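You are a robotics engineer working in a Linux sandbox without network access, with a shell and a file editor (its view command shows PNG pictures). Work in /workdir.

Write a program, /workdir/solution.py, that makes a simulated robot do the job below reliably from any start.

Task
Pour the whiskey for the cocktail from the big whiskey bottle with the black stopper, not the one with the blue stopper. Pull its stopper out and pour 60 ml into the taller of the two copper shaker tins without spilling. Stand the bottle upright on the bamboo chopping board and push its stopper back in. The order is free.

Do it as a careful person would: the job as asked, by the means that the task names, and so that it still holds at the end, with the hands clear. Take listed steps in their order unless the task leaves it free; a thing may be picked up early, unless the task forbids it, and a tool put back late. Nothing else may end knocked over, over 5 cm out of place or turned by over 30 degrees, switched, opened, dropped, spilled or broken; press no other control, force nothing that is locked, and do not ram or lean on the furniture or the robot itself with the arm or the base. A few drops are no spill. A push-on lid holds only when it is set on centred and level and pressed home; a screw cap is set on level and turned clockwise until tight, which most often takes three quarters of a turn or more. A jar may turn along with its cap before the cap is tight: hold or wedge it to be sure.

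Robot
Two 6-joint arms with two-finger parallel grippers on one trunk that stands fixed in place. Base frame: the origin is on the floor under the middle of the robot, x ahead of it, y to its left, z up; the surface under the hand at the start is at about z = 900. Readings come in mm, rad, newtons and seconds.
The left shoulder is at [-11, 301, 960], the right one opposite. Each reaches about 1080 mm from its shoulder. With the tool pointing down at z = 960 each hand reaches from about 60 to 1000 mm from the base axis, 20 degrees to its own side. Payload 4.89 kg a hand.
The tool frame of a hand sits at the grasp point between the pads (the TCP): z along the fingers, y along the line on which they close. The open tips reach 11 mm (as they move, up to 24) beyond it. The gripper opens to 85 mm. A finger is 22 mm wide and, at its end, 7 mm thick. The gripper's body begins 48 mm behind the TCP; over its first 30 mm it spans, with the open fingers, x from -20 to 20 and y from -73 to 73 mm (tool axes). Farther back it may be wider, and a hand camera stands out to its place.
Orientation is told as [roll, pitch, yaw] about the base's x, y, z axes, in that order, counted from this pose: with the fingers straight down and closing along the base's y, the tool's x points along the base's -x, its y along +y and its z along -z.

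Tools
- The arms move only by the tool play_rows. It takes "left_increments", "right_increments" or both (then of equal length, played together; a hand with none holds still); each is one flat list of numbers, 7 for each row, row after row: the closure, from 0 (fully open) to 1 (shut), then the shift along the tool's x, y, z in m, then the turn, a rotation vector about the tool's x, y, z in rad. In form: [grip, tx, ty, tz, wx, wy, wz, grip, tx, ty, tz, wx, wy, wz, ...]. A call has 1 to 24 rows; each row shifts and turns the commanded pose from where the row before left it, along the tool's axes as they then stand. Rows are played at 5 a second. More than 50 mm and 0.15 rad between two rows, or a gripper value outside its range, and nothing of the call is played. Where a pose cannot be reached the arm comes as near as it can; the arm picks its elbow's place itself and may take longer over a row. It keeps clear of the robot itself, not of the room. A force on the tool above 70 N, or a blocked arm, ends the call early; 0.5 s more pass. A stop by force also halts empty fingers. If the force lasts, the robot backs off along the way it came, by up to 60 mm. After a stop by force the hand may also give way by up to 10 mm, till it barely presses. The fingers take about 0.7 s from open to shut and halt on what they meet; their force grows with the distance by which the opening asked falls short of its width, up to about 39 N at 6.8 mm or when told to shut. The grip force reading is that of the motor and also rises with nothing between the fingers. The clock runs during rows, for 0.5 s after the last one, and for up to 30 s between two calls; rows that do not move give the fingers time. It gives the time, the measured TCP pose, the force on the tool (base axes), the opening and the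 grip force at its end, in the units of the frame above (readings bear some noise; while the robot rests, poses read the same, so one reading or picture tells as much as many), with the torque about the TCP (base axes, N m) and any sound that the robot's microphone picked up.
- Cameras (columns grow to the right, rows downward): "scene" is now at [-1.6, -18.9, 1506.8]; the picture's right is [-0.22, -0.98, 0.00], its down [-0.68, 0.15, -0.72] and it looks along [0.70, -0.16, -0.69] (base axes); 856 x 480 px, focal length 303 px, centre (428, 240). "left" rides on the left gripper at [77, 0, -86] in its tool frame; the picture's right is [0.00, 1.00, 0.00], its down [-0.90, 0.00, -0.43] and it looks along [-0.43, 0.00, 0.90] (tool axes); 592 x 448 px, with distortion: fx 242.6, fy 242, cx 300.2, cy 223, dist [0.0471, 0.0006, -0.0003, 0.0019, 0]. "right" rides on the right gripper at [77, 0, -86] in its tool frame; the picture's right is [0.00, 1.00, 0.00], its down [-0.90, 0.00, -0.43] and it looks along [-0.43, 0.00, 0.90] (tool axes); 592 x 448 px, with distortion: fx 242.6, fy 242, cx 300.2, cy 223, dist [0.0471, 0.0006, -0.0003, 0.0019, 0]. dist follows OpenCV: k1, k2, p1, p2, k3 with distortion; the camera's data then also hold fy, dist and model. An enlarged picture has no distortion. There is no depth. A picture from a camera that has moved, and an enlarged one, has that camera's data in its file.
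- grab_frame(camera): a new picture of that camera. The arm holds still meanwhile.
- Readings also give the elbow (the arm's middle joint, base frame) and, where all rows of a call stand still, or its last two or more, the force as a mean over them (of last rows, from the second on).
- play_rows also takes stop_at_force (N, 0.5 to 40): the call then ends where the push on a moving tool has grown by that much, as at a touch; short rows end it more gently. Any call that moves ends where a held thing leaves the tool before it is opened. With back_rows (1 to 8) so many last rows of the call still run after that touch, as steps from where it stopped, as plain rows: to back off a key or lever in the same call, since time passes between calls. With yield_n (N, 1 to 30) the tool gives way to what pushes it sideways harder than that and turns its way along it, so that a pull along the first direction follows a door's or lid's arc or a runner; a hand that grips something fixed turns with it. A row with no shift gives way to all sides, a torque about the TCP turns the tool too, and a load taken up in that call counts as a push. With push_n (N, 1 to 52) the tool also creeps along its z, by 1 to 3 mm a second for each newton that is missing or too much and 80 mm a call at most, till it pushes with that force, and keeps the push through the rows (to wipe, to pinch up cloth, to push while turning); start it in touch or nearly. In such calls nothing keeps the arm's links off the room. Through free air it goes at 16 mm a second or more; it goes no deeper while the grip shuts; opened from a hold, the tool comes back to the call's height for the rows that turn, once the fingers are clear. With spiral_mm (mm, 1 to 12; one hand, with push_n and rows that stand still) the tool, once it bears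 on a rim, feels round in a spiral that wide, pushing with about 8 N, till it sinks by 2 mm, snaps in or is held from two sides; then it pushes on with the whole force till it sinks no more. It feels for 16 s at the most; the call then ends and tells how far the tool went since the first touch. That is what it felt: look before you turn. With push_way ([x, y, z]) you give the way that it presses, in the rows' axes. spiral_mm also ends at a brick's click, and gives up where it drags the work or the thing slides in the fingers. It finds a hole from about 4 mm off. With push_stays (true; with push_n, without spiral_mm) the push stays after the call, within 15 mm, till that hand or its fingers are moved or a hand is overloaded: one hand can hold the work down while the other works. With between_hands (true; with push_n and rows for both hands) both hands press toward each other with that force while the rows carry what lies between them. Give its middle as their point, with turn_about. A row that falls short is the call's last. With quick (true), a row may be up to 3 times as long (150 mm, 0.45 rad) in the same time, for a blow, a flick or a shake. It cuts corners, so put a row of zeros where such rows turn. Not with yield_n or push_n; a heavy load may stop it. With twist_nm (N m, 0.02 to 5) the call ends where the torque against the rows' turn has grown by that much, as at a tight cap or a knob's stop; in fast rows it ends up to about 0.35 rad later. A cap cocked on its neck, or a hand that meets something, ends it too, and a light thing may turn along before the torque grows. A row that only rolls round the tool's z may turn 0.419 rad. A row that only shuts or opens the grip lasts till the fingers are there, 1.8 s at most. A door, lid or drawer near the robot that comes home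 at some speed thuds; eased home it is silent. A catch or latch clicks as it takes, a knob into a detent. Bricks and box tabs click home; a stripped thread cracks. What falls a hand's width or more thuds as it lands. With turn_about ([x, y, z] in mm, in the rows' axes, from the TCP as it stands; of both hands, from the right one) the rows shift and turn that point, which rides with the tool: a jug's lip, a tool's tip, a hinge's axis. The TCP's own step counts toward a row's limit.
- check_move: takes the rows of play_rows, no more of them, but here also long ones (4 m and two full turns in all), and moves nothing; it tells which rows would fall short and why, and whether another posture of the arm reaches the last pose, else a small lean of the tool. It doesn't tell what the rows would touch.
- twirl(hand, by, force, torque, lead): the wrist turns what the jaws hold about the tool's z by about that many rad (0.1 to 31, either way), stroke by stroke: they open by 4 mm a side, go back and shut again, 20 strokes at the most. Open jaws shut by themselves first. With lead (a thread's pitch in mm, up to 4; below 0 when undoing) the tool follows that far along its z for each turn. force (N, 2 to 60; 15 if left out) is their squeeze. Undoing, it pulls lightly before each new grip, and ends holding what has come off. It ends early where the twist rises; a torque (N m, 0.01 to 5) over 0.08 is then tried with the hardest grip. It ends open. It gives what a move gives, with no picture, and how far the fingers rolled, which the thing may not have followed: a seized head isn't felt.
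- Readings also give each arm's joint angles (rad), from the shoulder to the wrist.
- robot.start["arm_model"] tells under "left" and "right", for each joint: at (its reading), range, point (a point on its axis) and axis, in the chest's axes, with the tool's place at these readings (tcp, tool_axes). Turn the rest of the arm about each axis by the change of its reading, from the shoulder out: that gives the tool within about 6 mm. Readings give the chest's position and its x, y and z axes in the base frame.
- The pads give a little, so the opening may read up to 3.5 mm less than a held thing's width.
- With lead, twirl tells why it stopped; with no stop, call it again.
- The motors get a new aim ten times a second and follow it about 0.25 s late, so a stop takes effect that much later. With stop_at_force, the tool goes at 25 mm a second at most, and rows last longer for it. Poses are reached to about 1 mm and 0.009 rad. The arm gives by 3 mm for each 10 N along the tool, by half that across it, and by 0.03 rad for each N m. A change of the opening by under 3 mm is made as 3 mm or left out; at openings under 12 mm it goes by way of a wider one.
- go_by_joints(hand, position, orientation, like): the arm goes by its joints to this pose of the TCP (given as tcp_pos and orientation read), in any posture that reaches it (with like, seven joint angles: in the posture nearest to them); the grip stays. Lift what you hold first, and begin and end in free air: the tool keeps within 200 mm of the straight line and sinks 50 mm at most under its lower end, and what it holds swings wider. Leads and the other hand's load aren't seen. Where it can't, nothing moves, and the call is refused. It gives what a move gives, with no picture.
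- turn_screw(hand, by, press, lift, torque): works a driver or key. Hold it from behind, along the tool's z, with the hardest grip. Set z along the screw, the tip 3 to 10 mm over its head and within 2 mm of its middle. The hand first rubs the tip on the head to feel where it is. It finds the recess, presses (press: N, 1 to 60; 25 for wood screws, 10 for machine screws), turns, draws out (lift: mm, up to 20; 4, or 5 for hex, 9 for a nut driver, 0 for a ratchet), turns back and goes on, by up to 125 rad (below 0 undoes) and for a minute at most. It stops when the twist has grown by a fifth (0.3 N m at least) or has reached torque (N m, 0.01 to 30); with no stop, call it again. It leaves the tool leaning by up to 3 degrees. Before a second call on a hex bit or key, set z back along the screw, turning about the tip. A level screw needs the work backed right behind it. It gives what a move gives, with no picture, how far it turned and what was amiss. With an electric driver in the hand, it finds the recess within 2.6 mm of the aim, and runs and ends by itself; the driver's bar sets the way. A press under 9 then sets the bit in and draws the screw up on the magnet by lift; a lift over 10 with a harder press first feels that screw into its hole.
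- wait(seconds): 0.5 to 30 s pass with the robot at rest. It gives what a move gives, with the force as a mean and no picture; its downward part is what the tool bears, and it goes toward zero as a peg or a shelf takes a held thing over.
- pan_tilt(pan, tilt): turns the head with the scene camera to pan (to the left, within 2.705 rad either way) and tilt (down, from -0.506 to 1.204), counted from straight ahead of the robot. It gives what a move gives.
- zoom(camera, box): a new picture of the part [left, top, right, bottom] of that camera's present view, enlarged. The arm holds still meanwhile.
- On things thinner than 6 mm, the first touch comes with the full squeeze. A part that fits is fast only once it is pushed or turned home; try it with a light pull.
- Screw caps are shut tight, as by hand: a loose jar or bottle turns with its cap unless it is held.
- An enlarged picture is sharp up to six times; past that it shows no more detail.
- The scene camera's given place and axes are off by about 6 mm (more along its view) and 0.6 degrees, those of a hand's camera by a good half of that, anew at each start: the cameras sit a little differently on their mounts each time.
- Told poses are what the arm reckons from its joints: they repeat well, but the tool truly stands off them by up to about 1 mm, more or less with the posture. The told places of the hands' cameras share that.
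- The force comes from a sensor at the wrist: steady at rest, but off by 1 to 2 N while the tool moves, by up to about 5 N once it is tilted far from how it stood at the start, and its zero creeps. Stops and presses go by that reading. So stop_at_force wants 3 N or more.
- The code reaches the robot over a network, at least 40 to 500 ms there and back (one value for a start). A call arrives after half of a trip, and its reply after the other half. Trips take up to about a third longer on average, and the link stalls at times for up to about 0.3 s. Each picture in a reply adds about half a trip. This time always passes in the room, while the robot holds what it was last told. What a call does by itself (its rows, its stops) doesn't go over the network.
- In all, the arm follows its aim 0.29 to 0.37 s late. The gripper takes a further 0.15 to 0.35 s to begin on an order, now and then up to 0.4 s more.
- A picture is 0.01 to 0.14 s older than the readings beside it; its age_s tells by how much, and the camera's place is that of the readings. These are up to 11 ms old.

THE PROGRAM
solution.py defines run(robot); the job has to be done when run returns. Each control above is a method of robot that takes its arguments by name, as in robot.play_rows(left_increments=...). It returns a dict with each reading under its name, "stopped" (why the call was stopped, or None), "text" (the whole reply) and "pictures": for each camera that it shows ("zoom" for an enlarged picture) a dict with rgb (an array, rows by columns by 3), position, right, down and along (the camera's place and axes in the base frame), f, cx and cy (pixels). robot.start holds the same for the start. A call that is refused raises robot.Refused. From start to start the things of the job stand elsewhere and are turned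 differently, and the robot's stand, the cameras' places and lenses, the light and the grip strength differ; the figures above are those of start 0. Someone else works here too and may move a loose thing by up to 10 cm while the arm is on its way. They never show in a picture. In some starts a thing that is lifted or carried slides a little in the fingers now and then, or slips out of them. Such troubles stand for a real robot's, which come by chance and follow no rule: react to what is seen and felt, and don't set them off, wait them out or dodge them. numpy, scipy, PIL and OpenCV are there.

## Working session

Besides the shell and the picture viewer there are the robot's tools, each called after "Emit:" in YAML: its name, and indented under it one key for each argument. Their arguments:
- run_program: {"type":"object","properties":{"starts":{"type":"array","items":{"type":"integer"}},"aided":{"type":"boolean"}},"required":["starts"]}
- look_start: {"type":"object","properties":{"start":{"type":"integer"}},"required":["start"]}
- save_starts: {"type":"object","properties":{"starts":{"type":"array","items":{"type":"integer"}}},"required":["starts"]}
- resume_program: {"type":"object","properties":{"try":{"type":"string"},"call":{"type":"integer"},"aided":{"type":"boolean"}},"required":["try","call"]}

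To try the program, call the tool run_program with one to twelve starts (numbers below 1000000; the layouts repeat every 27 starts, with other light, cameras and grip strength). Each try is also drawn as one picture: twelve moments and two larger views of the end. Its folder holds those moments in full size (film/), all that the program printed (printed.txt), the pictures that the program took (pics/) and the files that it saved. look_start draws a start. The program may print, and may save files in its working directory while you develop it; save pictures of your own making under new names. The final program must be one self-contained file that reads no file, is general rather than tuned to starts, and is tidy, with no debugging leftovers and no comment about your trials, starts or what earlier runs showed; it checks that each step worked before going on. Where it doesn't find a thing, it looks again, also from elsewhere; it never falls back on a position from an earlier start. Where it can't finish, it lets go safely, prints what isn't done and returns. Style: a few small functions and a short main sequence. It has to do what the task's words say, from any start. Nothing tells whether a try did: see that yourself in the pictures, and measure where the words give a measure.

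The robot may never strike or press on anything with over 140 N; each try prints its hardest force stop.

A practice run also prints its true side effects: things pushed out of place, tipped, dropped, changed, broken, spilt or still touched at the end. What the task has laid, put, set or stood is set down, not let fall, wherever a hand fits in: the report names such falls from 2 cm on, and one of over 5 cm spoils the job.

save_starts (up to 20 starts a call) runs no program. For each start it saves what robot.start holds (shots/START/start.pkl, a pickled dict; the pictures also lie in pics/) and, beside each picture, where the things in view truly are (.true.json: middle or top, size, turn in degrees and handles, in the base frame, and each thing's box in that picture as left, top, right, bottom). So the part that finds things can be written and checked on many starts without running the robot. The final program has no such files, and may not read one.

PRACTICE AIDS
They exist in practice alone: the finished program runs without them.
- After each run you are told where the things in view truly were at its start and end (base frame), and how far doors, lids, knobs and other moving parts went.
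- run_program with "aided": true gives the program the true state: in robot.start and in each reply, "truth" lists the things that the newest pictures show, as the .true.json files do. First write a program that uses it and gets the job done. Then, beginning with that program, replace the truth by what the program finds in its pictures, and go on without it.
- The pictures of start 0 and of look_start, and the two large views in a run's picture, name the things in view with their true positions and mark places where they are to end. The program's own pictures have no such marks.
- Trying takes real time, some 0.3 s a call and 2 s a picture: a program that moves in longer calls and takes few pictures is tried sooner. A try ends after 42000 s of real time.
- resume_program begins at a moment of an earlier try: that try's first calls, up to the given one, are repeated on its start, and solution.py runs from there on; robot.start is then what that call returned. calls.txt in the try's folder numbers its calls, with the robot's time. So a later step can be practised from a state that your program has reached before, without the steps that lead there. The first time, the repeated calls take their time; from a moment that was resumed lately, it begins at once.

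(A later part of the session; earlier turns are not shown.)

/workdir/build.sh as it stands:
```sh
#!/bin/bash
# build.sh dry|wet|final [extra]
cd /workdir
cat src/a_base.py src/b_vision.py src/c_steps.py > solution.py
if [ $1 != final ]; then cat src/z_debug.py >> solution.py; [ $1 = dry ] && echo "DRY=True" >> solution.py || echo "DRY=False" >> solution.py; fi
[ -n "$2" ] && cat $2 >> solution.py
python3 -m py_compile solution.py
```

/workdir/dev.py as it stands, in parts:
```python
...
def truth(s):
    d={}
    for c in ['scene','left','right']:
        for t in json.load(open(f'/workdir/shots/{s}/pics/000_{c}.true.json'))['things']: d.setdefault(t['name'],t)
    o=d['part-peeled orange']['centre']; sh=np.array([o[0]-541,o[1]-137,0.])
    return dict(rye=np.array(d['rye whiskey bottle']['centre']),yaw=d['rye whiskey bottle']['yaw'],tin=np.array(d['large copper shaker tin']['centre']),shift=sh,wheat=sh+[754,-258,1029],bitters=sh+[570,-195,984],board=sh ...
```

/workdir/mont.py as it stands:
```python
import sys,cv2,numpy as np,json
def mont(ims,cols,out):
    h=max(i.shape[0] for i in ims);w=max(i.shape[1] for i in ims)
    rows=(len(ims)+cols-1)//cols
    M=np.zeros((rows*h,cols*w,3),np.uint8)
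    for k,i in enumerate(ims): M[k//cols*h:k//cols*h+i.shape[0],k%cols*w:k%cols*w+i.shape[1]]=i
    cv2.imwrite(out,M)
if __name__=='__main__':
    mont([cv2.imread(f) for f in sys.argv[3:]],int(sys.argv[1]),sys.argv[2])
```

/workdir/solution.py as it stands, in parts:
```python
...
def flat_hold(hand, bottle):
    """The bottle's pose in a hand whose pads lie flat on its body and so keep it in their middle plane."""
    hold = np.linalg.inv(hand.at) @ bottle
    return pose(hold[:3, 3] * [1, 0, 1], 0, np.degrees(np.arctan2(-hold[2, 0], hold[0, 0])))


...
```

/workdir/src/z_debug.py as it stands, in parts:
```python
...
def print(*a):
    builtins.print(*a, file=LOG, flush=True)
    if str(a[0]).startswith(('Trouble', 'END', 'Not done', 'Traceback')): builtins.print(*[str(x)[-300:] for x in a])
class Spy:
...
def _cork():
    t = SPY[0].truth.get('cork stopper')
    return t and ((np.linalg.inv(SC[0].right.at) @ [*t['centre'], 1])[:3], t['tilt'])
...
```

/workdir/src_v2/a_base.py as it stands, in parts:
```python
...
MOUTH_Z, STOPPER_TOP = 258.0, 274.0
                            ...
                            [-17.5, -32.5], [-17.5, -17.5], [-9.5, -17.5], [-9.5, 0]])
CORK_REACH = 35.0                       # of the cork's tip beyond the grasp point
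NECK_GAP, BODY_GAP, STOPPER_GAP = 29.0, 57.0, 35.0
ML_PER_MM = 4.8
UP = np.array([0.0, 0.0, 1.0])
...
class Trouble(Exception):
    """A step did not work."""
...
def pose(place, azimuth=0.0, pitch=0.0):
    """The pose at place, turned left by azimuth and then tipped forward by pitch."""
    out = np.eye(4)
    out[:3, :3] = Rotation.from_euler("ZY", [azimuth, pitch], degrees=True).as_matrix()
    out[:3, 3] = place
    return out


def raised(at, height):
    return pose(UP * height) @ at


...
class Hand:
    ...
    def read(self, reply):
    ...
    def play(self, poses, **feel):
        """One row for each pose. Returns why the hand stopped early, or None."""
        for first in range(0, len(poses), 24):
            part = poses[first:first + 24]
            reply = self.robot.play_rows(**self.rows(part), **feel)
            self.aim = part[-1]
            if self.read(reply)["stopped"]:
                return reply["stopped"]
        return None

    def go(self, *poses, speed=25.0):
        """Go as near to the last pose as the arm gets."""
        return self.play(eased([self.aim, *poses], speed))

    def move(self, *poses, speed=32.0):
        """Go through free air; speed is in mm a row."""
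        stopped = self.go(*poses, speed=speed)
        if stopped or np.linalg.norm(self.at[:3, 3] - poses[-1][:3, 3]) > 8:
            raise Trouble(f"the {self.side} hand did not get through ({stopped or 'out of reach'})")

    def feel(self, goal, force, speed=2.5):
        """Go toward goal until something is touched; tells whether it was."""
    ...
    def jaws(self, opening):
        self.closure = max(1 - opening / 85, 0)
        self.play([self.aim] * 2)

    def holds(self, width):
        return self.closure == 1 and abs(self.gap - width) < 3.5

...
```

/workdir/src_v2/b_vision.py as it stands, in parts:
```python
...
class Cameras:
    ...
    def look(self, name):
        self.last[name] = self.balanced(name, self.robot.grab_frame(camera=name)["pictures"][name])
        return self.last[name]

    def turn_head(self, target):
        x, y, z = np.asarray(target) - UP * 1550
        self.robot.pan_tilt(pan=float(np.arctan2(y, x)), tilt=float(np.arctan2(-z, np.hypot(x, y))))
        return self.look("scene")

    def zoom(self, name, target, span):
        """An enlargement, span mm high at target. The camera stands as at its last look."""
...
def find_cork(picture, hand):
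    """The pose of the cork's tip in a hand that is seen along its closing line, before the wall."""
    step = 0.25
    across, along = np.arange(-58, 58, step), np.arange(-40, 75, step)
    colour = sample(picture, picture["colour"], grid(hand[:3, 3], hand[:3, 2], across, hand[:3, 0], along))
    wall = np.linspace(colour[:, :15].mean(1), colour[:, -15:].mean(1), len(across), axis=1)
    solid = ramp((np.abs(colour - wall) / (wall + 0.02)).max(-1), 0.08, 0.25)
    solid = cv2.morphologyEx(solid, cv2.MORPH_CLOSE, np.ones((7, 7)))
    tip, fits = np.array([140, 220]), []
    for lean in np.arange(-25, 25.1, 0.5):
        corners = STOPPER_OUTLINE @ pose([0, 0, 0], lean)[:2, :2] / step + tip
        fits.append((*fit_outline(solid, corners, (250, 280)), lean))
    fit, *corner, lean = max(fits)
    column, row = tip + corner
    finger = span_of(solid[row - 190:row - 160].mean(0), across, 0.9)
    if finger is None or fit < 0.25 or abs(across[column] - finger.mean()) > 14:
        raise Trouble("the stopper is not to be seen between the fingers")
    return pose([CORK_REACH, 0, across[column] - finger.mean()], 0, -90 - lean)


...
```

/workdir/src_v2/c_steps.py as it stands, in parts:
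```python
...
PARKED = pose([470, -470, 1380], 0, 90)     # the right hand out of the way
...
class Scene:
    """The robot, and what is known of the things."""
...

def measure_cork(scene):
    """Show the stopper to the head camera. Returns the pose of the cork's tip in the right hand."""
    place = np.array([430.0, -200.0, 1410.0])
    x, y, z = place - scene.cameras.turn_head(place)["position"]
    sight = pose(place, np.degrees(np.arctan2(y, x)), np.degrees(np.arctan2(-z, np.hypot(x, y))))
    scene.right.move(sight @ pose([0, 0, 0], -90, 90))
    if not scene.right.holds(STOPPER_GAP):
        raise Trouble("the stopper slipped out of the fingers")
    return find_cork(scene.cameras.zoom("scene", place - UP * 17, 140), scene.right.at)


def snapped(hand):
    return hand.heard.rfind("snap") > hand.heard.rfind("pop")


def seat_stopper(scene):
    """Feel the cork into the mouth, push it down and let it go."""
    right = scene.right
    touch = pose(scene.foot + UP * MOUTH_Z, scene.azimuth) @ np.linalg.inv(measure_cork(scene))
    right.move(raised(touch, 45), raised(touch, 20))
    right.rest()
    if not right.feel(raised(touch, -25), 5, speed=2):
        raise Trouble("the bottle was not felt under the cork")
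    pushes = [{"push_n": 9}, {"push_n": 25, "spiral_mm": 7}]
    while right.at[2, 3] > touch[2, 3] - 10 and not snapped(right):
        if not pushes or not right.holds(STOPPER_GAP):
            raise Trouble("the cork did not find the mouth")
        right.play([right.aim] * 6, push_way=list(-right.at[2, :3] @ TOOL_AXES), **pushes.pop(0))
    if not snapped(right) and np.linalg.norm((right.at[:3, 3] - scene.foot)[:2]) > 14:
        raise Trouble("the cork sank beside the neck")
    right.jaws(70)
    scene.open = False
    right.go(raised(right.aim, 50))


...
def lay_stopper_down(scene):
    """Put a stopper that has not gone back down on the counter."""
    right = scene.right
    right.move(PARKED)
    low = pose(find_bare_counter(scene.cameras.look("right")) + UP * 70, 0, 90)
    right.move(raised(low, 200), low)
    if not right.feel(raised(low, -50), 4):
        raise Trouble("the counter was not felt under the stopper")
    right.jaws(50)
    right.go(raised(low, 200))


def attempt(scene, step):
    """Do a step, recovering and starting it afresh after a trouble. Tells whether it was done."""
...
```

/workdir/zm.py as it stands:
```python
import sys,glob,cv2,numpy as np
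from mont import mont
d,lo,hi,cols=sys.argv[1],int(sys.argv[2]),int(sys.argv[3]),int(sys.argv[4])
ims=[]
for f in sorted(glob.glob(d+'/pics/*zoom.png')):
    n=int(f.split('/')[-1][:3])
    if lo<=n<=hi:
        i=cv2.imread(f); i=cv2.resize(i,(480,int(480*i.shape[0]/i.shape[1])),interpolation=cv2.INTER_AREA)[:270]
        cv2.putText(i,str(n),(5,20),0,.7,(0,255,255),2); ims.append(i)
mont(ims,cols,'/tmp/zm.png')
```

View /tmp/zm.png

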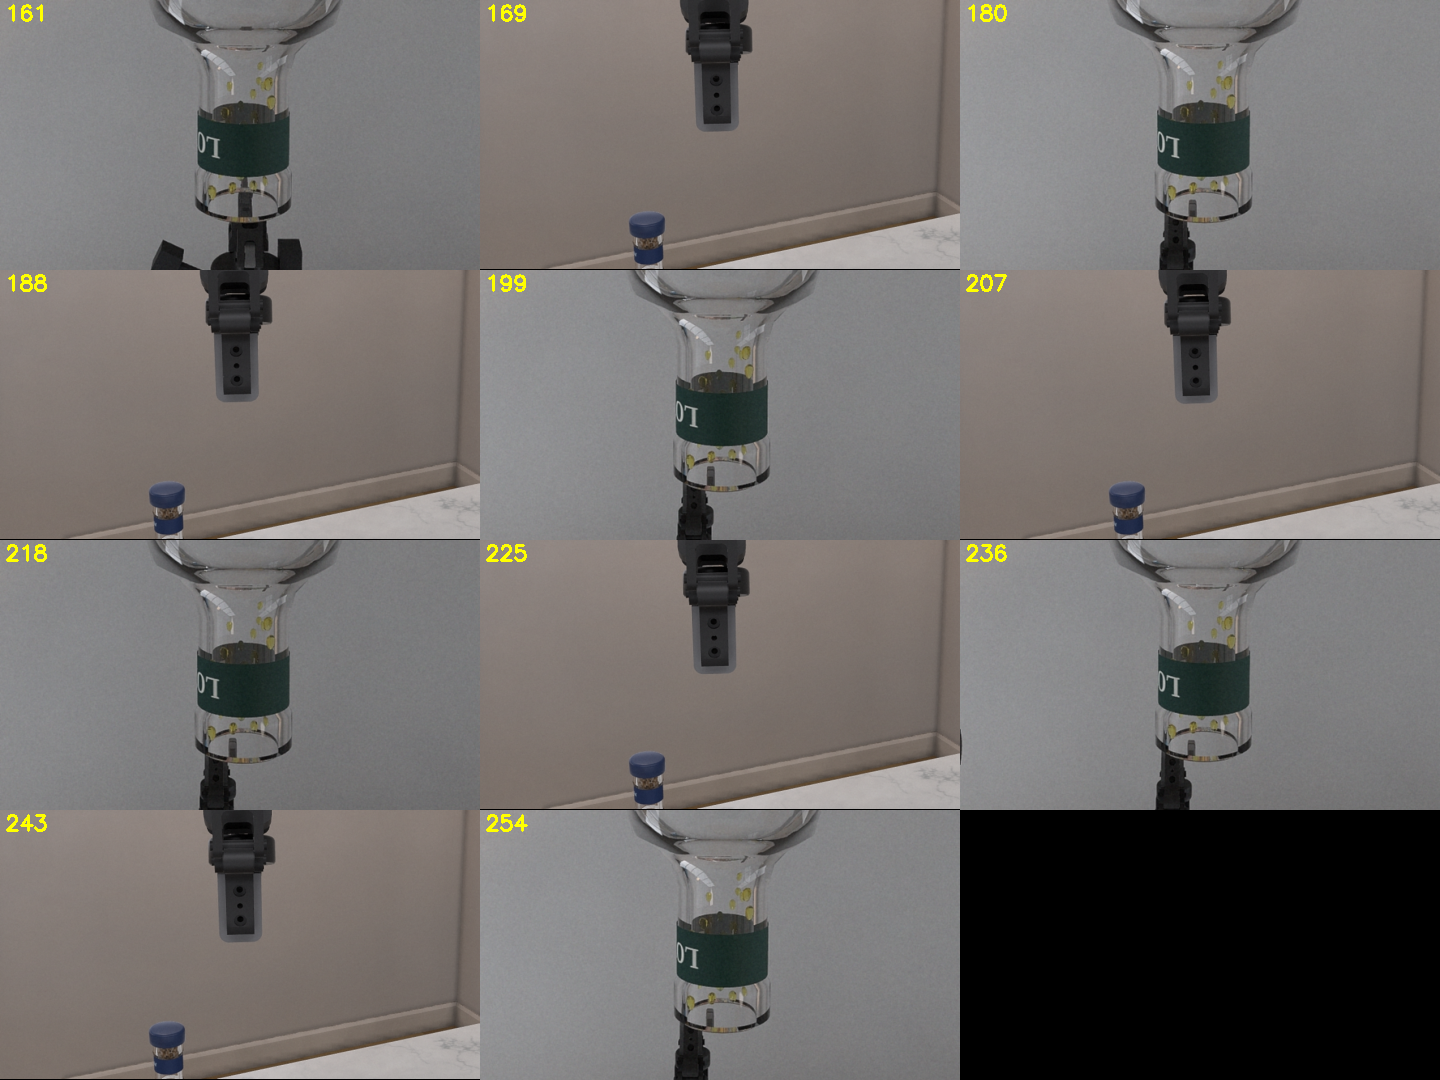

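```bash
cd /workdir; sed -n 50,57p runs/048_start93/calls.txt; grep -h "in right" runs/04[38]_*/log.txt | cut -c1-110 | awk '{$1=$1};1' | head -60; cat > x_probe.py <<'E'
from PIL import Image
def run(robot):
    SPY.append(Spy(robot)); r = SPY[0]
    r.start = dict(robot.start, pictures={n: {'rgb': np.array(Image.open(f'/workdir/runs/048_start93/pics/000_{n}.png').convert('RGB'))} for n in ('scene', 'left', 'right')})
    s = Scene(r); s.left.closure = s.right.closure = 1.0
    print('END at', s.right.at[:3,3], s.right.gap, s.right.force, robot.start['right_grip_force'])
    s.cameras.look('right'); print('END', _cork())
    s.cameras.turn_head(s.right.at[:3,3]); s.cameras.zoom('scene', s.right.at[:3,3], 140); print('END', _cork())
    s.cameras.look('left'); s.cameras.zoom('left', s.right.at[:3,3], 120)
E
./build.sh wet x_probe.py
```

```text
50 90.7 s play_rows
51 93.2 s play_rows
52 95.8 s play_rows
53 100.0 s play_rows
54 104.3 s play_rows
55 105.6 s play_rows
56 105.8 s grab_frame
57 107.8 s play_rows
#77 t=108.7 in right [19. 0.4 2.6] tilt 2 yaw 172.0 gap 34.6
#88 t=129.9 in right [20.7 -0. 1. ] tilt 4 yaw 171.0 gap 34.6
#221 t=354.3 in right [19.4 0.1 -0.9] tilt 13 yaw 61.0 gap 34.6
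#61 t=106.8 in right [20.9 0.5 -0.3] tilt 2 yaw -9.0 gap 34.3
#63 t=109.4 in right [18.8 -0. -2.6] tilt 4 yaw -9.0 gap 34.3
#211 t=377.7 in right [205.4 530.9 3.6] tilt 0 yaw -85.0 gap 0.0
#214 t=381.8 in right [ 29.1 232. -96.7] tilt 0 yaw -85.0 gap 0.0
#62 t=120.7 in right [20.1 -0.3 -1.1] tilt 3 yaw 7.0 gap 34.3
#125 t=236.6 in right [20.1 0. -4.1] tilt 4 yaw 8.0 gap 34.3
#57 t=101.7 in right [18.7 0.1 -1.8] tilt 0 yaw 180.0 gap 34.7
#62 t=120.3 in right [18.1 -0. -0.6] tilt 0 yaw -174.0 gap 34.4
#255 t=501.7 in right [206.5 538.3 54.6] tilt 0 yaw 137.0 gap 0.0
#258 t=506.4 in right [ 28.2 261. -24.7] tilt 0 yaw 137.0 gap 0.0
#60 t=110.2 in right [19.6 -0.1 -1.6] tilt 0 yaw -7.0 gap 34.4
#154 t=286.8 in right [203.8 511.6 17.1] tilt 0 yaw -43.0 gap 0.0
#157 t=290.2 in right [ 29.8 310.2 -43.7] tilt 0 yaw -43.0 gap 0.0
#55 t=114.2 in right [19.9 -0.1 -0. ] tilt 0 yaw 0.0 gap 34.7
#223 t=436.4 in right [206. 585.3 13.4] tilt 0 yaw -66.0 gap 0.0
#226 t=441.0 in right [ 30.4 316.9 -53.1] tilt 0 yaw -66.0 gap 0.0
#56 t=106.8 in right [19.8 0.2 1.3] tilt 0 yaw -180.0 gap 34.6
#150 t=276.0 in right [203.4 580.4 16.2] tilt 0 yaw 128.0 gap 0.0
#153 t=279.8 in right [ 29. 263.5 -45.5] tilt 0 yaw 128.0 gap 0.0
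#61 t=106.9 in right [18.1 0.2 -1.1] tilt 4 yaw 6.0 gap 34.5
#63 t=109.0 in right [18.4 -0.7 -3.7] tilt 4 yaw 8.0 gap 34.5
#145 t=253.4 in right [203.1 459.8 8.2] tilt 0 yaw -86.0 gap 0.0
#148 t=256.8 in right [ 29.8 216.3 -62. ] tilt 0 yaw -86.0 gap 0.0
#60 t=109.3 in right [18.2 -0.3 0.7] tilt 2 yaw -175.0 gap 34.8
#166 t=289.1 in right [19.6 0.5 11. ] tilt 13 yaw 78.0 gap 34.4
#183 t=328.5 in right [204.3 525.1 8.2] tilt 0 yaw 110.0 gap 0.0
#186 t=331.9 in right [ 29.6 332.7 -55.9] tilt 0 yaw 110.0 gap 0.0
#56 t=107.7 in right [18.3 -0.1 -0.4] tilt 2 yaw -6.0 gap 34.4
#167 t=294.1 in right [20.3 -0.6 -4.6] tilt 13 yaw -119.0 gap 34.4
#55 t=122.0 in right [18.8 -0.2 -0. ] tilt 0 yaw 180.0 gap 34.9
#161 t=361.6 in right [202.5 563.7 11.6] tilt 0 yaw 110.0 gap 0.0
#164 t=366.9 in right [ 29.6 224.7 -16.7] tilt 0 yaw 110.0 gap 0.0
#77 t=109.4 in right [17.8 -0. 2.8] tilt 2 yaw -151.0 gap 34.6
#62 t=120.0 in right [20. -0.5 -2.4] tilt 2 yaw -9.0 gap 34.3
#60 t=117.2 in right [19.8 0.2 -0.3] tilt 0 yaw -179.0 gap 34.8
#59 t=99.8 in right [20.1 -0.4 -1. ] tilt 1 yaw -180.0 gap 34.8
#147 t=256.8 in right [204.7 526. 25.1] tilt 0 yaw 145.0 gap 0.0
#150 t=260.4 in right [ 29.2 290.7 -52. ] tilt 0 yaw 145.0 gap 0.0
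#56 t=119.4 in right [18.7 -0.1 1.8] tilt 2 yaw -1.0 gap 35.0
#191 t=374.2 in right [20.2 0.2 0. ] tilt 14 yaw -119.0 gap 34.6
#62 t=118.5 in right [16.4 0.2 0.7] tilt 2 yaw 170.0 gap 34.4
#150 t=283.1 in right [19.4 -0.2 -5. ] tilt 22 yaw 61.0 gap 34.4
#167 t=326.4 in right [205.3 534. 63.1] tilt 0 yaw 115.0 gap 0.0
#170 t=331.1 in right [ 29.5 255.4 -14.2] tilt 0 yaw 115.0 gap 0.0
#58 t=104.3 in right [20.8 0.3 -3.2] tilt 0 yaw 0.0 gap 34.9
#60 t=106.5 in right [18.5 0.5 -3.1] tilt 3 yaw -9.0 gap 34.4
#55 t=113.3 in right [18.6 -0.4 0.5] tilt 2 yaw 10.0 gap 34.4
#57 t=116.3 in right [19.6 0.2 3.9] tilt 4 yaw 9.0 gap 34.4
#61 t=107.0 in right [17. 0.2 -1.1] tilt 2 yaw -9.0 gap 34.5
#257 t=394.5 in right [19.7 0.5 -0.7] tilt 13 yaw -119.0 gap 34.5
#60 t=110.2 in right [21.5 -0.2 1.2] tilt 0 yaw -180.0 gap 34.8
#56 t=105.6 in right [-19.8 0.4 1.8] tilt 2 yaw 9.0 gap 32.9
#55 t=120.9 in right [19. -0.8 0. ] tilt 0 yaw 180.0 gap 34.9
#179 t=368.1 in right [20.1 -0.3 -2.9] tilt 3 yaw 173.0 gap 34.6
#248 t=518.1 in right [203.8 564.1 9. ] tilt 0 yaw 112.0 gap 0.0
#251 t=523.6 in right [ 30.9 225.5 -20.2] tilt 0 yaw 112.0 gap 0.0
```

Emit:
resume_program:
  try: "runs/048_start93"
  call: 53
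  aided: true

```text
start 93: the program ran to its end; ended at 102 s after 6 calls; force stops 0; side effects: whiskey rye is still touched; whiskey rye/cap is still touched; picture: runs/049_start93/film.png
truly, at the start (base frame, mm): rye whiskey bottle middle [827.0, -10.0, 1029.0], turned -129.0 degrees; large copper shaker tin middle [449.0, -295.0, 988.0], turned -104.0 degrees; chopping board top [578.0, 92.0, 918.0], turned 88.0 degrees; bitters cap middle [620.0, -196.0, 1062.0], turned 112.0 degrees; part-peeled orange middle [591.0, 137.0, 955.0], turned 90.0 degrees; half-lifted orange peel middle [618.0, 113.0, 968.0], turned 90.0 degrees; bamboo chopping board middle [578.0, 92.0, 909.0], turned 88.0 degrees; bitters bottle middle [620.0, -196.0, 984.0], turned 112.0 degrees; torn orange end middle [532.0, -117.0, 917.0], turned 90.0 degrees
truly, at the end (base frame, mm): rye whiskey bottle middle [487.0, 7.0, 1048.0], turned -90.0 degrees; large copper shaker tin middle [449.0, -295.0, 988.0], turned -104.0 degrees; chopping board top [578.0, 92.0, 918.0], turned 88.0 degrees; cork stopper middle [487.0, 7.0, 1221.0], turned -90.0 degrees; bamboo chopping board middle [578.0, 92.0, 909.0], turned 88.0 degrees; part-peeled orange middle [591.0, 137.0, 955.0], turned 90.0 degrees; half-lifted orange peel middle [618.0, 113.0, 968.0], turned 90.0 degrees; torn orange end middle [532.0, -117.0, 917.0], turned 90.0 degrees; orange peel middle [651.0, 101.0, 923.0]; bitters cap middle [620.0, -196.0, 1062.0], turned 112.0 degrees; bitters bottle middle [620.0, -196.0, 984.0], turned 112.0 degrees; cork stopper middle [804.0, -259.0, 1158.0], turned 142.0 degrees; wheat whiskey bottle middle [804.0, -259.0, 1029.0], turned 142.0 degrees
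truly, parts that move: syrup pump slides from 0 (shut) to 13 (open) mm: -0 at the start, -0 to -0 on the way, -0 at the end
END at [ 487.5    7.1 1240.4] 34.8 [ 0.7  0.2 -0.1] 40.0
END (array([19.4, -0.4,  0.1]), 0)
END (array([19.4, -0.4,  0.1]), 0)
```

```bash
cd /workdir; cp -r src src_v3; python3 - <<'E'
f='src/b_vision.py'; s=open(f).read()
s=s.replace('''    """The pose of the cork's tip in a hand that is seen along its closing line, before the wall."""''',
'''    """The pose of the cork's tip in a hand that is seen along its closing line, before the wall; or None."""''')
s=s.replace('''        raise Trouble("the stopper is not to be seen between the fingers")
''','''        return None
''')
open(f,'w').write(s)
f='src/a_base.py'; s=open(f).read()
s=s.replace('''CORK_REACH = 35.0                       # of the cork's tip beyond the grasp point
''','''CORK_REACH, HIDDEN_REACH = 35.0, -5.0   # of the cork's tip beyond the grasp point: as gripped, and behind the finger
''')
open(f,'w').write(s)
f='src/c_steps.py'; s=open(f).read()
old=s[s.index("def measure_cork(scene):"):s.index("def snapped(hand):")]
new='''def measure_cork(scene):
    """Show the stopper to the head camera. Returns the pose of the cork's tip in the right hand."""
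    for place in np.array([[430.0, -200.0, 1410.0], [400.0, -130.0, 1450.0]]):
        x, y, z = place - scene.cameras.turn_head(place)["position"]
        sight = pose(place, np.degrees(np.arctan2(y, x)), np.degrees(np.arctan2(-z, np.hypot(x, y))))
        scene.right.move(sight @ pose([0, 0, 0], -90, 90))
        if not scene.right.holds(STOPPER_GAP):
            raise Trouble("the stopper slipped out of the fingers")
        cork = find_cork(scene.cameras.zoom("scene", place - UP * 17, 140), scene.right.at)
        if cork is not None:
            return cork
    return pose([HIDDEN_REACH, 0, 0], 0, -90)   # held but not to be seen, so it has ridden up behind the finger


'''
s=s.replace(old,new)
s=s.replace('''    touch = pose(scene.foot + UP * MOUTH_Z, scene.azimuth) @ np.linalg.inv(measure_cork(scene))
    right.move(raised(touch, 45), raised(touch, 20))
''','''    cork = measure_cork(scene)
    touch = pose(scene.foot + UP * MOUTH_Z, scene.azimuth) @ np.linalg.inv(cork)
    clear = raised(touch, CORK_REACH - cork[0, 3] + 20)
    right.move(raised(clear, 25), clear)
''')
s=s.replace("if not right.feel(raised(low, -50), 4):","if not right.feel(raised(low, -65), 4):")
open(f,'w').write(s)
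E
diff -r src_v3 src; sed -n 138,146p runs/048_start93/calls.txt
cat > x_probe.py <<'E'
from PIL import Image
def run(robot):
    SPY.append(Spy(robot)); r = SPY[0]
    r.start = dict(robot.start, pictures={n: {'rgb': np.array(Image.open(f'/workdir/runs/048_start93/pics/000_{n}.png').convert('RGB'))} for n in ('scene', 'left', 'right')})
    s = Scene(r); s.left.closure = s.right.closure = 1.0; s.right.heard = 'pop'
    s.foot, s.azimuth, s.ready, s.open = np.array([487.6, 6.7, 918]), -90, True, True
    s.hold = flat_hold(s.left, pose(s.foot, s.azimuth))
    print('END', s.left.gap, s.right.gap)
    print('END push', attempt(s, push_stopper), s.right.heard, r.truth.get('cork stopper'))
E
./build.sh wet x_probe.py
```

```text
diff -r src_v3/a_base.py src/a_base.py
28c28
< CORK_REACH = 35.0                       # of the cork's tip beyond the grasp point
---
> CORK_REACH, HIDDEN_REACH = 35.0, -5.0   # of the cork's tip beyond the grasp point: as gripped, and behind the finger
diff -r src_v3/b_vision.py src/b_vision.py
232c232
<     """The pose of the cork's tip in a hand that is seen along its closing line, before the wall."""
---
>     """The pose of the cork's tip in a hand that is seen along its closing line, before the wall; or None."""
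247c247
<         raise Trouble("the stopper is not to be seen between the fingers")
---
>         return None
diff -r src_v3/c_steps.py src/c_steps.py
318,324c318,327
<     place = np.array([430.0, -200.0, 1410.0])
<     x, y, z = place - scene.cameras.turn_head(place)["position"]
<     sight = pose(place, np.degrees(np.arctan2(y, x)), np.degrees(np.arctan2(-z, np.hypot(x, y))))
<     scene.right.move(sight @ pose([0, 0, 0], -90, 90))
<     if not scene.right.holds(STOPPER_GAP):
<         raise Trouble("the stopper slipped out of the fingers")
<     return find_cork(scene.cameras.zoom("scene", place - UP * 17, 140), scene.right.at)
---
>     for place in np.array([[430.0, -200.0, 1410.0], [400.0, -130.0, 1450.0]]):
>         x, y, z = place - scene.cameras.turn_head(place)["position"]
>         sight = pose(place, np.degrees(np.arctan2(y, x)), np.degrees(np.arctan2(-z, np.hypot(x, y))))
>         scene.right.move(sight @ pose([0, 0, 0], -90, 90))
>         if not scene.right.holds(STOPPER_GAP):
>             raise Trouble("the stopper slipped out of the fingers")
>         cork = find_cork(scene.cameras.zoom("scene", place - UP * 17, 140), scene.right.at)
>         if cork is not None:
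>             return cork
>     return pose([HIDDEN_REACH, 0, 0], 0, -90)   # held but not to be seen, so it has ridden up behind the finger
334,335c337,340
<     touch = pose(scene.foot + UP * MOUTH_Z, scene.azimuth) @ np.linalg.inv(measure_cork(scene))
<     right.move(raised(touch, 45), raised(touch, 20))
---
>     cork = measure_cork(scene)
>     touch = pose(scene.foot + UP * MOUTH_Z, scene.azimuth) @ np.linalg.inv(cork)
>     clear = raised(touch, CORK_REACH - cork[0, 3] + 20)
>     right.move(raised(clear, 25), clear)
564c569
<     if not right.feel(raised(low, -50), 4):
---
>     if not right.feel(raised(low, -65), 4):
138 236.8 s play_rows
139 240.8 s play_rows
140 243.2 s play_rows
141 244.6 s pan_tilt
142 244.7 s grab_frame
143 249.7 s play_rows
144 249.8 s zoom
145 256.3 s play_rows
146 257.4 s play_rows
```

Emit:
resume_program:
  try: "runs/048_start93"
  call: 140
  aided: true

```text
start 93: the program ran to its end; ended at 284 s after 19 calls; force stops 0; side effects: none; picture: runs/050_start93/film.png
truly, at the start (base frame, mm): rye whiskey bottle middle [827.0, -10.0, 1029.0], turned -129.0 degrees; large copper shaker tin middle [449.0, -295.0, 988.0], turned -104.0 degrees; chopping board top [578.0, 92.0, 918.0], turned 88.0 degrees; bitters cap middle [620.0, -196.0, 1062.0], turned 112.0 degrees; part-peeled orange middle [591.0, 137.0, 955.0], turned 90.0 degrees; half-lifted orange peel middle [618.0, 113.0, 968.0], turned 90.0 degrees; bamboo chopping board middle [578.0, 92.0, 909.0], turned 88.0 degrees; bitters bottle middle [620.0, -196.0, 984.0], turned 112.0 degrees; torn orange end middle [532.0, -117.0, 917.0], turned 90.0 degrees
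truly, at the end (base frame, mm): rye whiskey bottle middle [489.0, 11.0, 1047.0], turned -90.0 degrees; large copper shaker tin middle [449.0, -295.0, 988.0], turned -104.0 degrees; chopping board top [578.0, 92.0, 918.0], turned 88.0 degrees; cork stopper middle [489.0, 11.0, 1176.0], turned -90.0 degrees; part-peeled orange middle [591.0, 137.0, 955.0], turned 90.0 degrees; half-lifted orange peel middle [618.0, 113.0, 968.0], turned 90.0 degrees; bamboo chopping board middle [578.0, 92.0, 909.0], turned 88.0 degrees; orange peel middle [651.0, 101.0, 923.0]; torn orange end middle [532.0, -117.0, 917.0], turned 90.0 degrees; bitters cap middle [620.0, -196.0, 1062.0], turned 112.0 degrees; bitters bottle middle [620.0, -196.0, 984.0], turned 112.0 degrees; small copper shaker tin middle [475.0, -615.0, 964.0], turned 90.0 degrees; tall copper jigger middle [600.0, -565.0, 961.0], turned 90.0 degrees
END 56.9 34.8
END push True popsnap {'name': 'cork stopper', 'centre': [489.0, 11.0, 1176.0], 'size': [35.0, 35.0, 32.0], 'yaw': -90.0, 'tilt': 0, 'foot_top_z': [1160.0, 1192.0]}
```

```bash
cd /workdir; cut -c1-330 runs/050_start93/log.txt; python3 zm.py runs/050_start93 0 999 3; ls runs/050_start93/pics; grep -n "Trouble\|in right\|in left\|heard" runs/048_start125/log.txt | cut -c1-200
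```

```text
END 56.9 34.8
   #2 t=242.7 in left [ 8.   0.1 31.2] tilt 0 yaw -90.0 gap 56.9
   #2 t=242.7 in right [19.6 -0.2  0.3] tilt 0 yaw 0.0 gap 34.8
measure_cork #0-4 t=247.8 ('tip', array([35. ,  0. ,  0.1]), 'middle', array([18.5,  0. ,  0.7]), 'tilt', 2.0, 'true', (array([20.5, -0.4,  0.5]), 17))
   #7 t=256.3 play_rows {'stop_at_force': 5} right [488.4, 8.2, 1212.7] F [0.4, 0.2, 0.7] gap 34.8 {'stopped': 'stopped in row 13 touch'}
   #8 t=258.2 play_rows {'push_n': 9} right [488.2, 8.2, 1212.7] F [0.3, 0.3, 9.6] gap 34.8 {}
   #9 t=267.0 play_rows {'push_n': 25, 'spiral_mm': 7} right [488.0, 11.5, 1195.4] F [1.7, 0.1, 1.5] gap 34.8 {'stopped': 'stopped in row 6 (right hand): it sank and bears again, or is held from two sides; the commanded pose is now the measured one', 'the right tool went since the first touch': [-0.2, 3.3, -17.1], 'heard': 'snap
sight_bottle #17-19 t=283.1 (6.3, 'err', array([ 4.1, -1.2]), ([489.0, 11.0, 1047.0], -90.0, 0))
locate_bottle #16-19 t=283.1 ('err', array([ 4.1, -1.2]))
push_stopper #0-19 t=283.1 popsnap
END push True popsnap {'name': 'cork stopper', 'centre': [489.0, 11.0, 1176.0], 'size': [35.0, 35.0, 32.0], 'yaw': -90.0, 'tilt': 0, 'foot_top_z': [1160.0, 1192.0]}
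174_scene.json
174_scene.png
176_zoom.json
176_zoom.png
192_left.json
192_left.png
193_zoom.json
193_zoom.png
8:   #38 t=32.0 play_rows {} left [937.9, -153.8, 1157.8] F [0.3, -1.5, -8.5] gap 29.4 {'heard': 'pop'}
9:   #45 t=37.9 in left [  41.7   -2.1 -112.5] tilt 2 yaw 127.0 gap 29.1
25:   #77 t=109.4 in left [13.5 -0.5 31.4] tilt 0 yaw 120.0 gap 57.0
26:   #77 t=109.4 in right [17.8 -0.   2.8] tilt 2 yaw -151.0 gap 34.6
36:   #104 t=153.2 in left [15.8 -0.5 30.3] tilt 1 yaw 90.0 gap 57.0
39:   #108 t=159.0 in left [20.4 -0.5 25.4] tilt 50 yaw 90.0 gap 57.0
45:   #116 t=172.6 in left [23.  -0.7 26.8] tilt 67 yaw 90.0 gap 57.0
50:Trouble: the bottle has slid far in the fingers
62:   #155 t=241.8 in left [13.6 -1.  32.5] tilt 0 yaw 120.0 gap 57.0
64:   #161 t=250.7 in left [17.1 -0.3 25.4] tilt 2 yaw 120.0 gap 57.0
65:   #165 t=256.7 in left [20.1 -1.6 18.3] tilt 3 yaw 90.0 gap 57.0
70:   #177 t=271.7 in left [18.3 -0.2 19.8] tilt 46 yaw 90.0 gap 57.0
71:Trouble: the bottle's edges are not to be seen
73:   #184 t=285.3 in left [23.1 -0.9 16.2] tilt 20 yaw 90.0 gap 57.0
84:   #205 t=331.9 in left [12.1 -0.1 31.7] tilt 0 yaw 120.0 gap 57.0
103:   #252 t=417.1 in left [14.4 -0.7 32.8] tilt 0 yaw 120.0 gap 57.0
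107:   #259 t=439.9 play_rows {'push_n': 25, 'spiral_mm': 7} right [482.6, 62.7, 1193.7] F [0.2, 1.0, 0.9] gap 34.6 {'stopped': 'stopped in row 6 (right hand): it sank and bears again, or is held from
112:END poured 58.1 heard snap ([484.0, 61.0, 1176.0], 0)
```

View /tmp/zm.png

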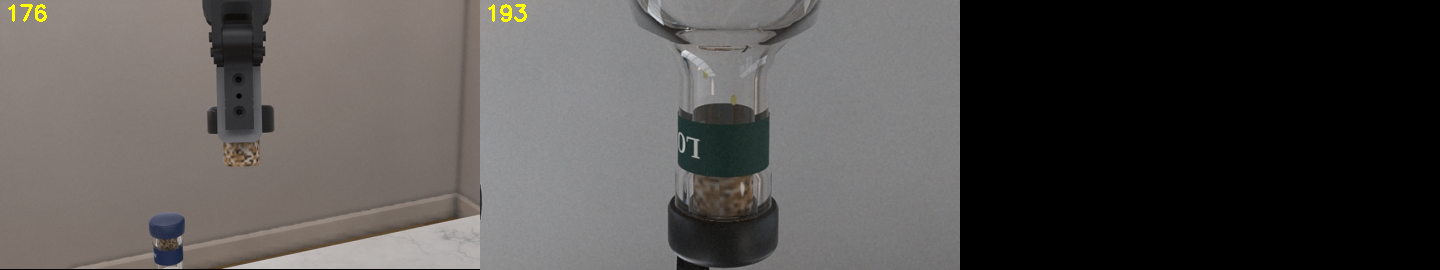

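```bash
cd /workdir; sed -n 58,86p runs/048_start125/log.txt | cut -c1-270; python3 zm.py runs/048_start125 160 200 3
cat > x_probe.py <<'E'
from PIL import Image
def run(robot):
    SPY.append(Spy(robot)); r = SPY[0]
    r.start = dict(robot.start, pictures={n: {'rgb': np.array(Image.open(f'/workdir/runs/048_start93/pics/000_{n}.png').convert('RGB'))} for n in ('scene', 'left', 'right')})
    s = Scene(r); s.left.closure = 1.0; right = s.right
    s.cameras.look('right'); c = r.truth['rye whiskey bottle']['centre']
    s.foot, s.azimuth, s.ready, s.open = np.array([c[0] + .5, c[1] - .7, 918]), -90, True, True
    s.hold = flat_hold(s.left, pose(s.foot, s.azimuth))
    grip = pose(s.foot + UP * (STOPPER_TOP + 3), s.azimuth, 90)
    right.feel(grip, 6, speed=5); right.jaws(0); right.move(raised(grip, 12), speed=3)
    print('END heard', right.heard)
    right.jaws(60); right.feel(raised(grip, -34), 6); right.jaws(0)
    right.move(raised(grip, 45), speed=3); s.cameras.look('right'); print('END deep', right.gap, _cork(), right.heard)
    right.go(raised(grip, 65), PARKED, speed=32); s.cameras.look('right'); print('END parked', right.gap, _cork())
    print('END push', attempt(s, push_stopper), s.right.heard, r.truth.get('cork stopper'))
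E
./build.sh wet x_probe.py
```

```text
sight_bottle #148-150 t=231.1 (14.1, 'err', array([-0.1,  2.3]), ([482.0, 61.0, 1047.0], 120.0, 0))
locate_bottle #147-150 t=231.1 ('err', array([-0.1,  2.3]))
   #152 t=238.0 play_rows {'stop_at_force': 5} left [471.0, 81.8, 1022.2] F [-0.1, -1.4, 2.0] gap 85.1 {}
   shut left 57.0 [-0.8 -1.5  3. ]
   #155 t=241.8 in left [13.6 -1.  32.5] tilt 0 yaw 120.0 gap 57.0
tin_stays #156-157 t=244.3 (True, 'err', array([-1.5, -3. ]))
   #161 t=250.7 in left [17.1 -0.3 25.4] tilt 2 yaw 120.0 gap 57.0
   #165 t=256.7 in left [20.1 -1.6 18.3] tilt 3 yaw 90.0 gap 57.0
      outline [-62.9  47.6] 110.5
      outline [-61.7  48.3] 110.0
read_ullage #162-172 t=262.4 ('ullage', 132.38, 'ml', 46.8, 'grip', array([-3.7, 13.5]), 2.8, 'hold', array([20.4,  0. , 17.4]), 'true', array([20.3, -0.5, 17.9]), 'axis', [0.08, 0.12])
tin_stays #173-174 t=266.7 (True, 'err', array([-1.5, -3. ]))
   #177 t=271.7 in left [18.3 -0.2 19.8] tilt 46 yaw 90.0 gap 57.0
Trouble: the bottle's edges are not to be seen
   shut left 57.0 [-0.4 -0.4 -9.7]
   #184 t=285.3 in left [23.1 -0.9 16.2] tilt 20 yaw 90.0 gap 57.0
find_lean #185-185 t=285.3 ('lean', -19.56, 'believed', 0.2, 'true', ([438.0, -4.0, 1566.0], 90.0, 20))
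   #188 t=296.8 play_rows {'stop_at_force': 5} left [468.6, 83.7, 1221.2] F [-0.1, -1.2, -7.6] gap 57.0 {}
   #189 t=302.4 play_rows {'stop_at_force': 5} left [469.6, 83.7, 1100.9] F [-0.2, -1.3, -8.2] gap 57.0 {}
   #190 t=304.8 play_rows {'stop_at_force': 5} left [469.2, 84.2, 1065.5] F [0.0, -1.4, -7.5] gap 57.0 {}
   #191 t=308.1 play_rows {'stop_at_force': 5} left [469.1, 84.7, 1047.8] F [-0.4, -1.9, -4.6] gap 57.0 {'stopped': 'stopped in row 13 touch'}
set_down #185-197 t=318.8 
sight_bottle #198-200 t=320.9 (3.0, 'err', array([-0.1,  0.5]), ([483.0, 60.0, 1047.0], 120.0, 0))
locate_bottle #197-200 t=320.9 ('err', array([-0.1,  0.5]))
   #202 t=327.9 play_rows {'stop_at_force': 5} left [472.4, 79.1, 1022.3] F [0.0, -1.7, 2.0] gap 85.1 {}
   shut left 57.0 [-0.8 -1.5  3. ]
   #205 t=331.9 in left [12.1 -0.1 31.7] tilt 0 yaw 120.0 gap 57.0
tin_stays #206-207 t=334.4 (True, 'err', array([-1., -3.]))
      outline [-62.9  46.8] 109.6
```

View /tmp/zm.png

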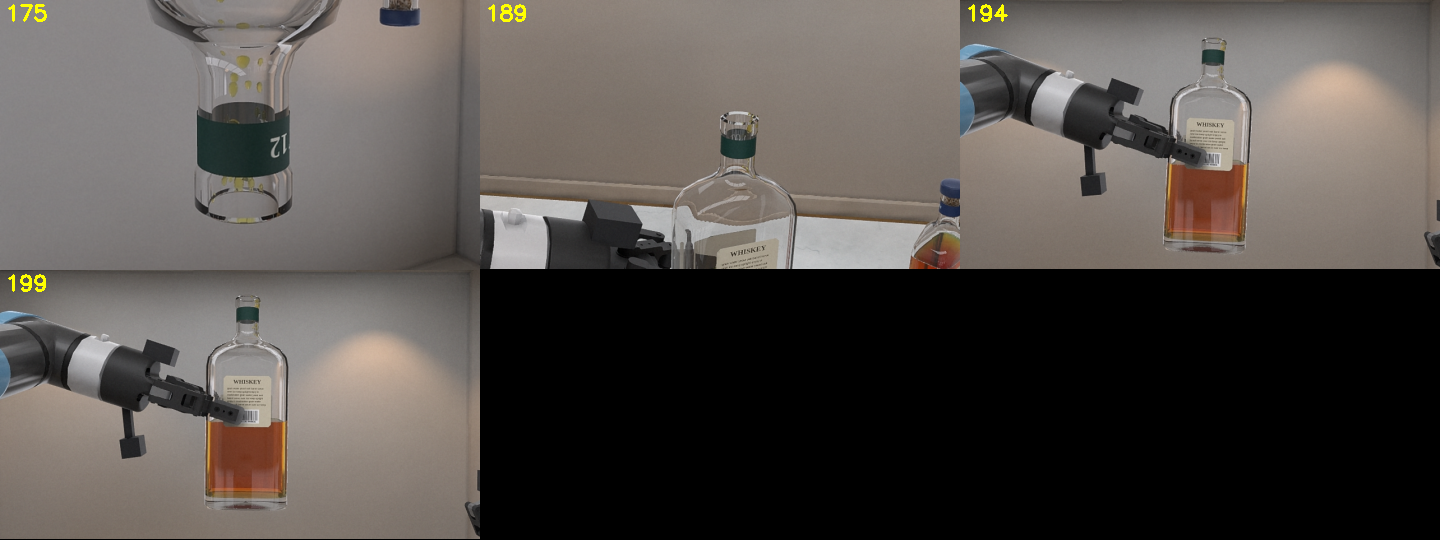

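Emit:
resume_program:
  try: "runs/048_start93"
  call: 50
  aided: true

```text
start 93: the program ran to its end; ended at 495 s after 252 calls; force stops 0; side effects: whiskey rye/cap tipped; whiskey rye/cap on the floor; picture: runs/051_start93/film.png
truly, at the start (base frame, mm): rye whiskey bottle middle [827.0, -10.0, 1029.0], turned -129.0 degrees; large copper shaker tin middle [449.0, -295.0, 988.0], turned -104.0 degrees; chopping board top [578.0, 92.0, 918.0], turned 88.0 degrees; bitters cap middle [620.0, -196.0, 1062.0], turned 112.0 degrees; part-peeled orange middle [591.0, 137.0, 955.0], turned 90.0 degrees; half-lifted orange peel middle [618.0, 113.0, 968.0], turned 90.0 degrees; bamboo chopping board middle [578.0, 92.0, 909.0], turned 88.0 degrees; bitters bottle middle [620.0, -196.0, 984.0], turned 112.0 degrees; torn orange end middle [532.0, -117.0, 917.0], turned 90.0 degrees
truly, at the end (base frame, mm): rye whiskey bottle middle [506.0, 2.0, 1047.0], turned -90.0 degrees; large copper shaker tin middle [449.0, -296.0, 988.0], turned -104.0 degrees; chopping board top [579.0, 92.0, 918.0], turned 88.0 degrees; part-peeled orange middle [591.0, 137.0, 955.0], turned 90.0 degrees; half-lifted orange peel middle [618.0, 113.0, 968.0], turned 90.0 degrees; bamboo chopping board middle [579.0, 92.0, 909.0], turned 88.0 degrees; orange peel middle [651.0, 101.0, 923.0]; small copper shaker tin middle [475.0, -615.0, 964.0], turned 90.0 degrees; bitters cap middle [620.0, -196.0, 1062.0], turned 112.0 degrees; tall copper jigger middle [600.0, -565.0, 961.0], turned 90.0 degrees
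truly, parts that move: syrup pump slides from 0 (shut) to 13 (open) mm: -0 at the start, -0 to -0 on the way, -0 at the end
END heard 
END deep 34.4 (array([-4.2, -0.5, -1.5]), 1) pop
END parked 34.0 (array([-0.9,  0.2, -0.7]), 4)
Trouble: the right hand did not get through (out of reach)
Trouble: the right hand did not get through (out of reach)
Trouble: the right hand did not get through (out of reach)
Trouble: the right hand did not get through (out of reach)
Trouble: the right hand did not get through (out of reach)
Trouble: the right hand did not get through (out of reach)
Trouble: the stopper did not snap home
Trouble: the bottle's neck is not to be seen
Trouble: the bottle's neck is not to be seen
Trouble: the bottle's neck is not to be seen
Trouble: the bottle's neck is not to be seen
Trouble: the bottle's neck is not to be seen
END push False popthud, thudthud {'name': 'cork stopper', 'centre': [502.0, -10.0, 1193.0], 'size': [35.0, 35.0, 32.0], 'yaw': -82.0, 'tilt': 0, 'foot_top_z': [1176.0, 1209.0]}
```

```bash
cd /workdir; grep -v "sight_bottle\|locate_bottle\|shut left" runs/051_start93/log.txt | cut -c1-300 | head -60; python3 zm.py runs/051_start93 0 200 3
```

```text
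   #1 t=90.7 in left [11.6 -0.3 31.3] tilt 0 yaw -90.0 gap 56.9
   #2 t=93.8 play_rows {'stop_at_force': 6} right [486.5, 5.5, 1195.0] F [0.8, -0.1, 0.9] gap 85.2 {}
   shut right 34.8 [ 0.6 -0.3  1. ]
END heard 
   #6 t=105.4 play_rows {'stop_at_force': 6} right [486.5, 5.0, 1171.7] F [0.6, 0.1, 1.2] gap 60.4 {}
   shut right 34.4 [ 0.7 -0.3  1.2]
   #8 t=113.5 play_rows {} right [486.5, 5.4, 1239.8] F [0.7, 0.3, -0.4] gap 34.4 {'heard': 'pop'}
   #10 t=114.5 in right [-4.2 -0.5 -1.5] tilt 1 yaw -90.0 gap 34.4
END deep 34.4 (array([-4.2, -0.5, -1.5]), 1) pop
   #12 t=119.0 in right [-0.9  0.2 -0.7] tilt 4 yaw 9.0 gap 34.0
END parked 34.0 (array([-0.9,  0.2, -0.7]), 4)
   #19 t=129.7 play_rows {} right [409.3, -153.6, 1435.4] F [1.0, -0.1, 0.0] gap 34.0 {'right hand out of reach, approached as far as the arm can': 'row 4 (row 4: joint 3 at its end (1 is at the shoulder); short by 20.0 mm and 0.017 rad)'}
Trouble: the right hand did not get through (out of reach)
   #31 t=152.4 play_rows {'stop_at_force': 5} left [490.7, 26.8, 1022.7] F [-0.6, -0.4, 2.2] gap 85.2 {}
   #39 t=164.8 play_rows {} right [409.2, -154.0, 1435.3] F [0.9, -0.1, -0.1] gap 34.0 {'right hand out of reach, approached as far as the arm can': 'row 4 (row 4: joint 3 at its end (1 is at the shoulder); short by 20.0 mm and 0.017 rad)'}
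Trouble: the right hand did not get through (out of reach)
   #48 t=181.8 in right [-0.5 -0.3  5.1] tilt 5 yaw 9.0 gap 34.0
   #51 t=188.3 play_rows {'stop_at_force': 5} left [492.8, 25.1, 1022.0] F [-1.1, -0.6, 3.1] gap 85.2 {}
   #54 t=191.9 in left [ 9.7  0.5 31. ] tilt 0 yaw -89.0 gap 56.9
   #59 t=200.8 play_rows {} right [409.8, -153.4, 1435.2] F [1.4, 0.1, 0.1] gap 34.0 {'right hand out of reach, approached as far as the arm can': 'row 4 (row 4: joint 3 at its end (1 is at the shoulder); short by 20.0 mm and 0.017 rad)'}
Trouble: the right hand did not get through (out of reach)
   #71 t=223.3 play_rows {'stop_at_force': 5} left [497.8, 25.4, 1021.2] F [-0.6, -0.7, 2.8] gap 85.2 {}
   #74 t=226.8 in left [11.4  0.2 32.2] tilt 0 yaw -89.0 gap 57.1
   #79 t=235.8 play_rows {} right [409.5, -153.7, 1434.8] F [0.7, 0.1, 0.3] gap 34.0 {'right hand out of reach, approached as far as the arm can': 'row 4 (row 4: joint 3 at its end (1 is at the shoulder); short by 20.0 mm and 0.017 rad)'}
Trouble: the right hand did not get through (out of reach)
   #91 t=258.9 play_rows {'stop_at_force': 5} left [501.3, 24.1, 1019.7] F [-0.7, -0.7, 3.2] gap 85.2 {}
   #99 t=271.5 play_rows {} right [409.8, -154.2, 1435.0] F [0.9, -0.2, 0.0] gap 34.0 {'right hand out of reach, approached as far as the arm can': 'row 4 (row 4: joint 3 at its end (1 is at the shoulder); short by 20.0 mm and 0.017 rad)'}
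Trouble: the right hand did not get through (out of reach)
   #108 t=288.3 in right [-4.3  0.4  6.5] tilt 5 yaw 9.0 gap 33.6
   #111 t=294.8 play_rows {'stop_at_force': 5} left [504.2, 23.8, 1023.1] F [-0.1, -0.5, 3.0] gap 85.2 {}
   #119 t=308.0 play_rows {} right [409.5, -153.4, 1434.6] F [0.9, 0.4, -0.1] gap 36.4 {'right hand out of reach, approached as far as the arm can': 'row 4 (row 4: joint 3 at its end (1 is at the shoulder); short by 20.0 mm and 0.017 rad)'}
Trouble: the right hand did not get through (out of reach)
   #128 t=324.5 in right [-9.5 -1.1  6.8] tilt 8 yaw 9.0 gap 36.4
   #131 t=331.1 play_rows {'stop_at_force': 5} left [506.5, 22.3, 1021.9] F [-0.5, -0.8, 3.8] gap 85.2 {}
measure_cork #132-136 t=339.8 ('tip', array([35. ,  0. , -6.6]), 'middle', array([18.5,  0. , -6.1]), 'tilt', 1.5, 'true', (array([-8.9, -1.6,  7.2]), 26))
   #139 t=349.5 play_rows {'stop_at_force': 5} right [507.1, -2.6, 1198.3] F [0.0, 0.2, 1.1] gap 36.8 {'stopped': 'stopped in row 21 touch'}
   shut right 0.0 [0.7 0.1 0.1]
   #144 t=359.4 play_rows {'stop_at_force': 5} right [506.8, 1.4, 1232.5] F [0.6, 0.1, 1.0] gap 0.0 {'stopped': 'stopped in row 13 touch'}
   #145 t=362.1 play_rows {'push_n': 50} right [506.2, 1.3, 1232.2] F [0.8, 2.9, 50.5] gap 0.0 {}
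Trouble: the stopper did not snap home
   #147 t=365.8 play_rows {} right [506.6, 1.3, 1232.3] F [0.6, 0.1, 0.5] gap 70.0 {'heard': 'thud, thud'}
   #148 t=371.2 play_rows {} right [471.1, -471.1, 1374.6] F [0.5, 0.5, 0.4] gap 70.0 {'heard': 'thud'}
Trouble: the bottle's neck is not to be seen
find_eye_error #163-163 t=394.5 None
find_eye_error #165-165 t=396.8 None
find_eye_error #167-167 t=400.0 [-1.8 -3.5 -1.2]
survey #167-178 t=408.7 ('err', array([ 4., -1.]), [array([ 805., -254.,  900.]), array([ 615., -182.,  900.])])
plan_neck_grip #179-180 t=410.7 (-45, 30)
Trouble: the bottle's neck is not to be seen
find_eye_error #189-189 t=425.3 [-1.4 -3.7 -1.5]
survey #189-200 t=434.0 ('err', array([ 4., -1.]), [array([ 800., -251.,  900.]), array([ 615., -182.,  900.])])
plan_neck_grip #201-202 t=435.9 (-55, 30)
Trouble: the bottle's neck is not to be seen
find_eye_error #211-211 t=450.3 [-1.4 -3.7 -1.4]
survey #211-222 t=459.1 ('err', array([ 4., -1.]), [array([ 805., -254.,  900.]), array([ 620., -185.,  900.])])
plan_neck_grip #223-224 t=461.3 (-35, 30)
Trouble: the bottle's neck is not to be seen
find_eye_error #233-233 t=475.4 [-1.6 -3.6 -1.1]
survey #233-244 t=484.3 ('err', array([ 4., -1.]), [array([ 805., -254.,  900.]), array([ 615., -182.,  900.])])
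plan_neck_grip #245-246 t=486.3 (-65, 30)
```

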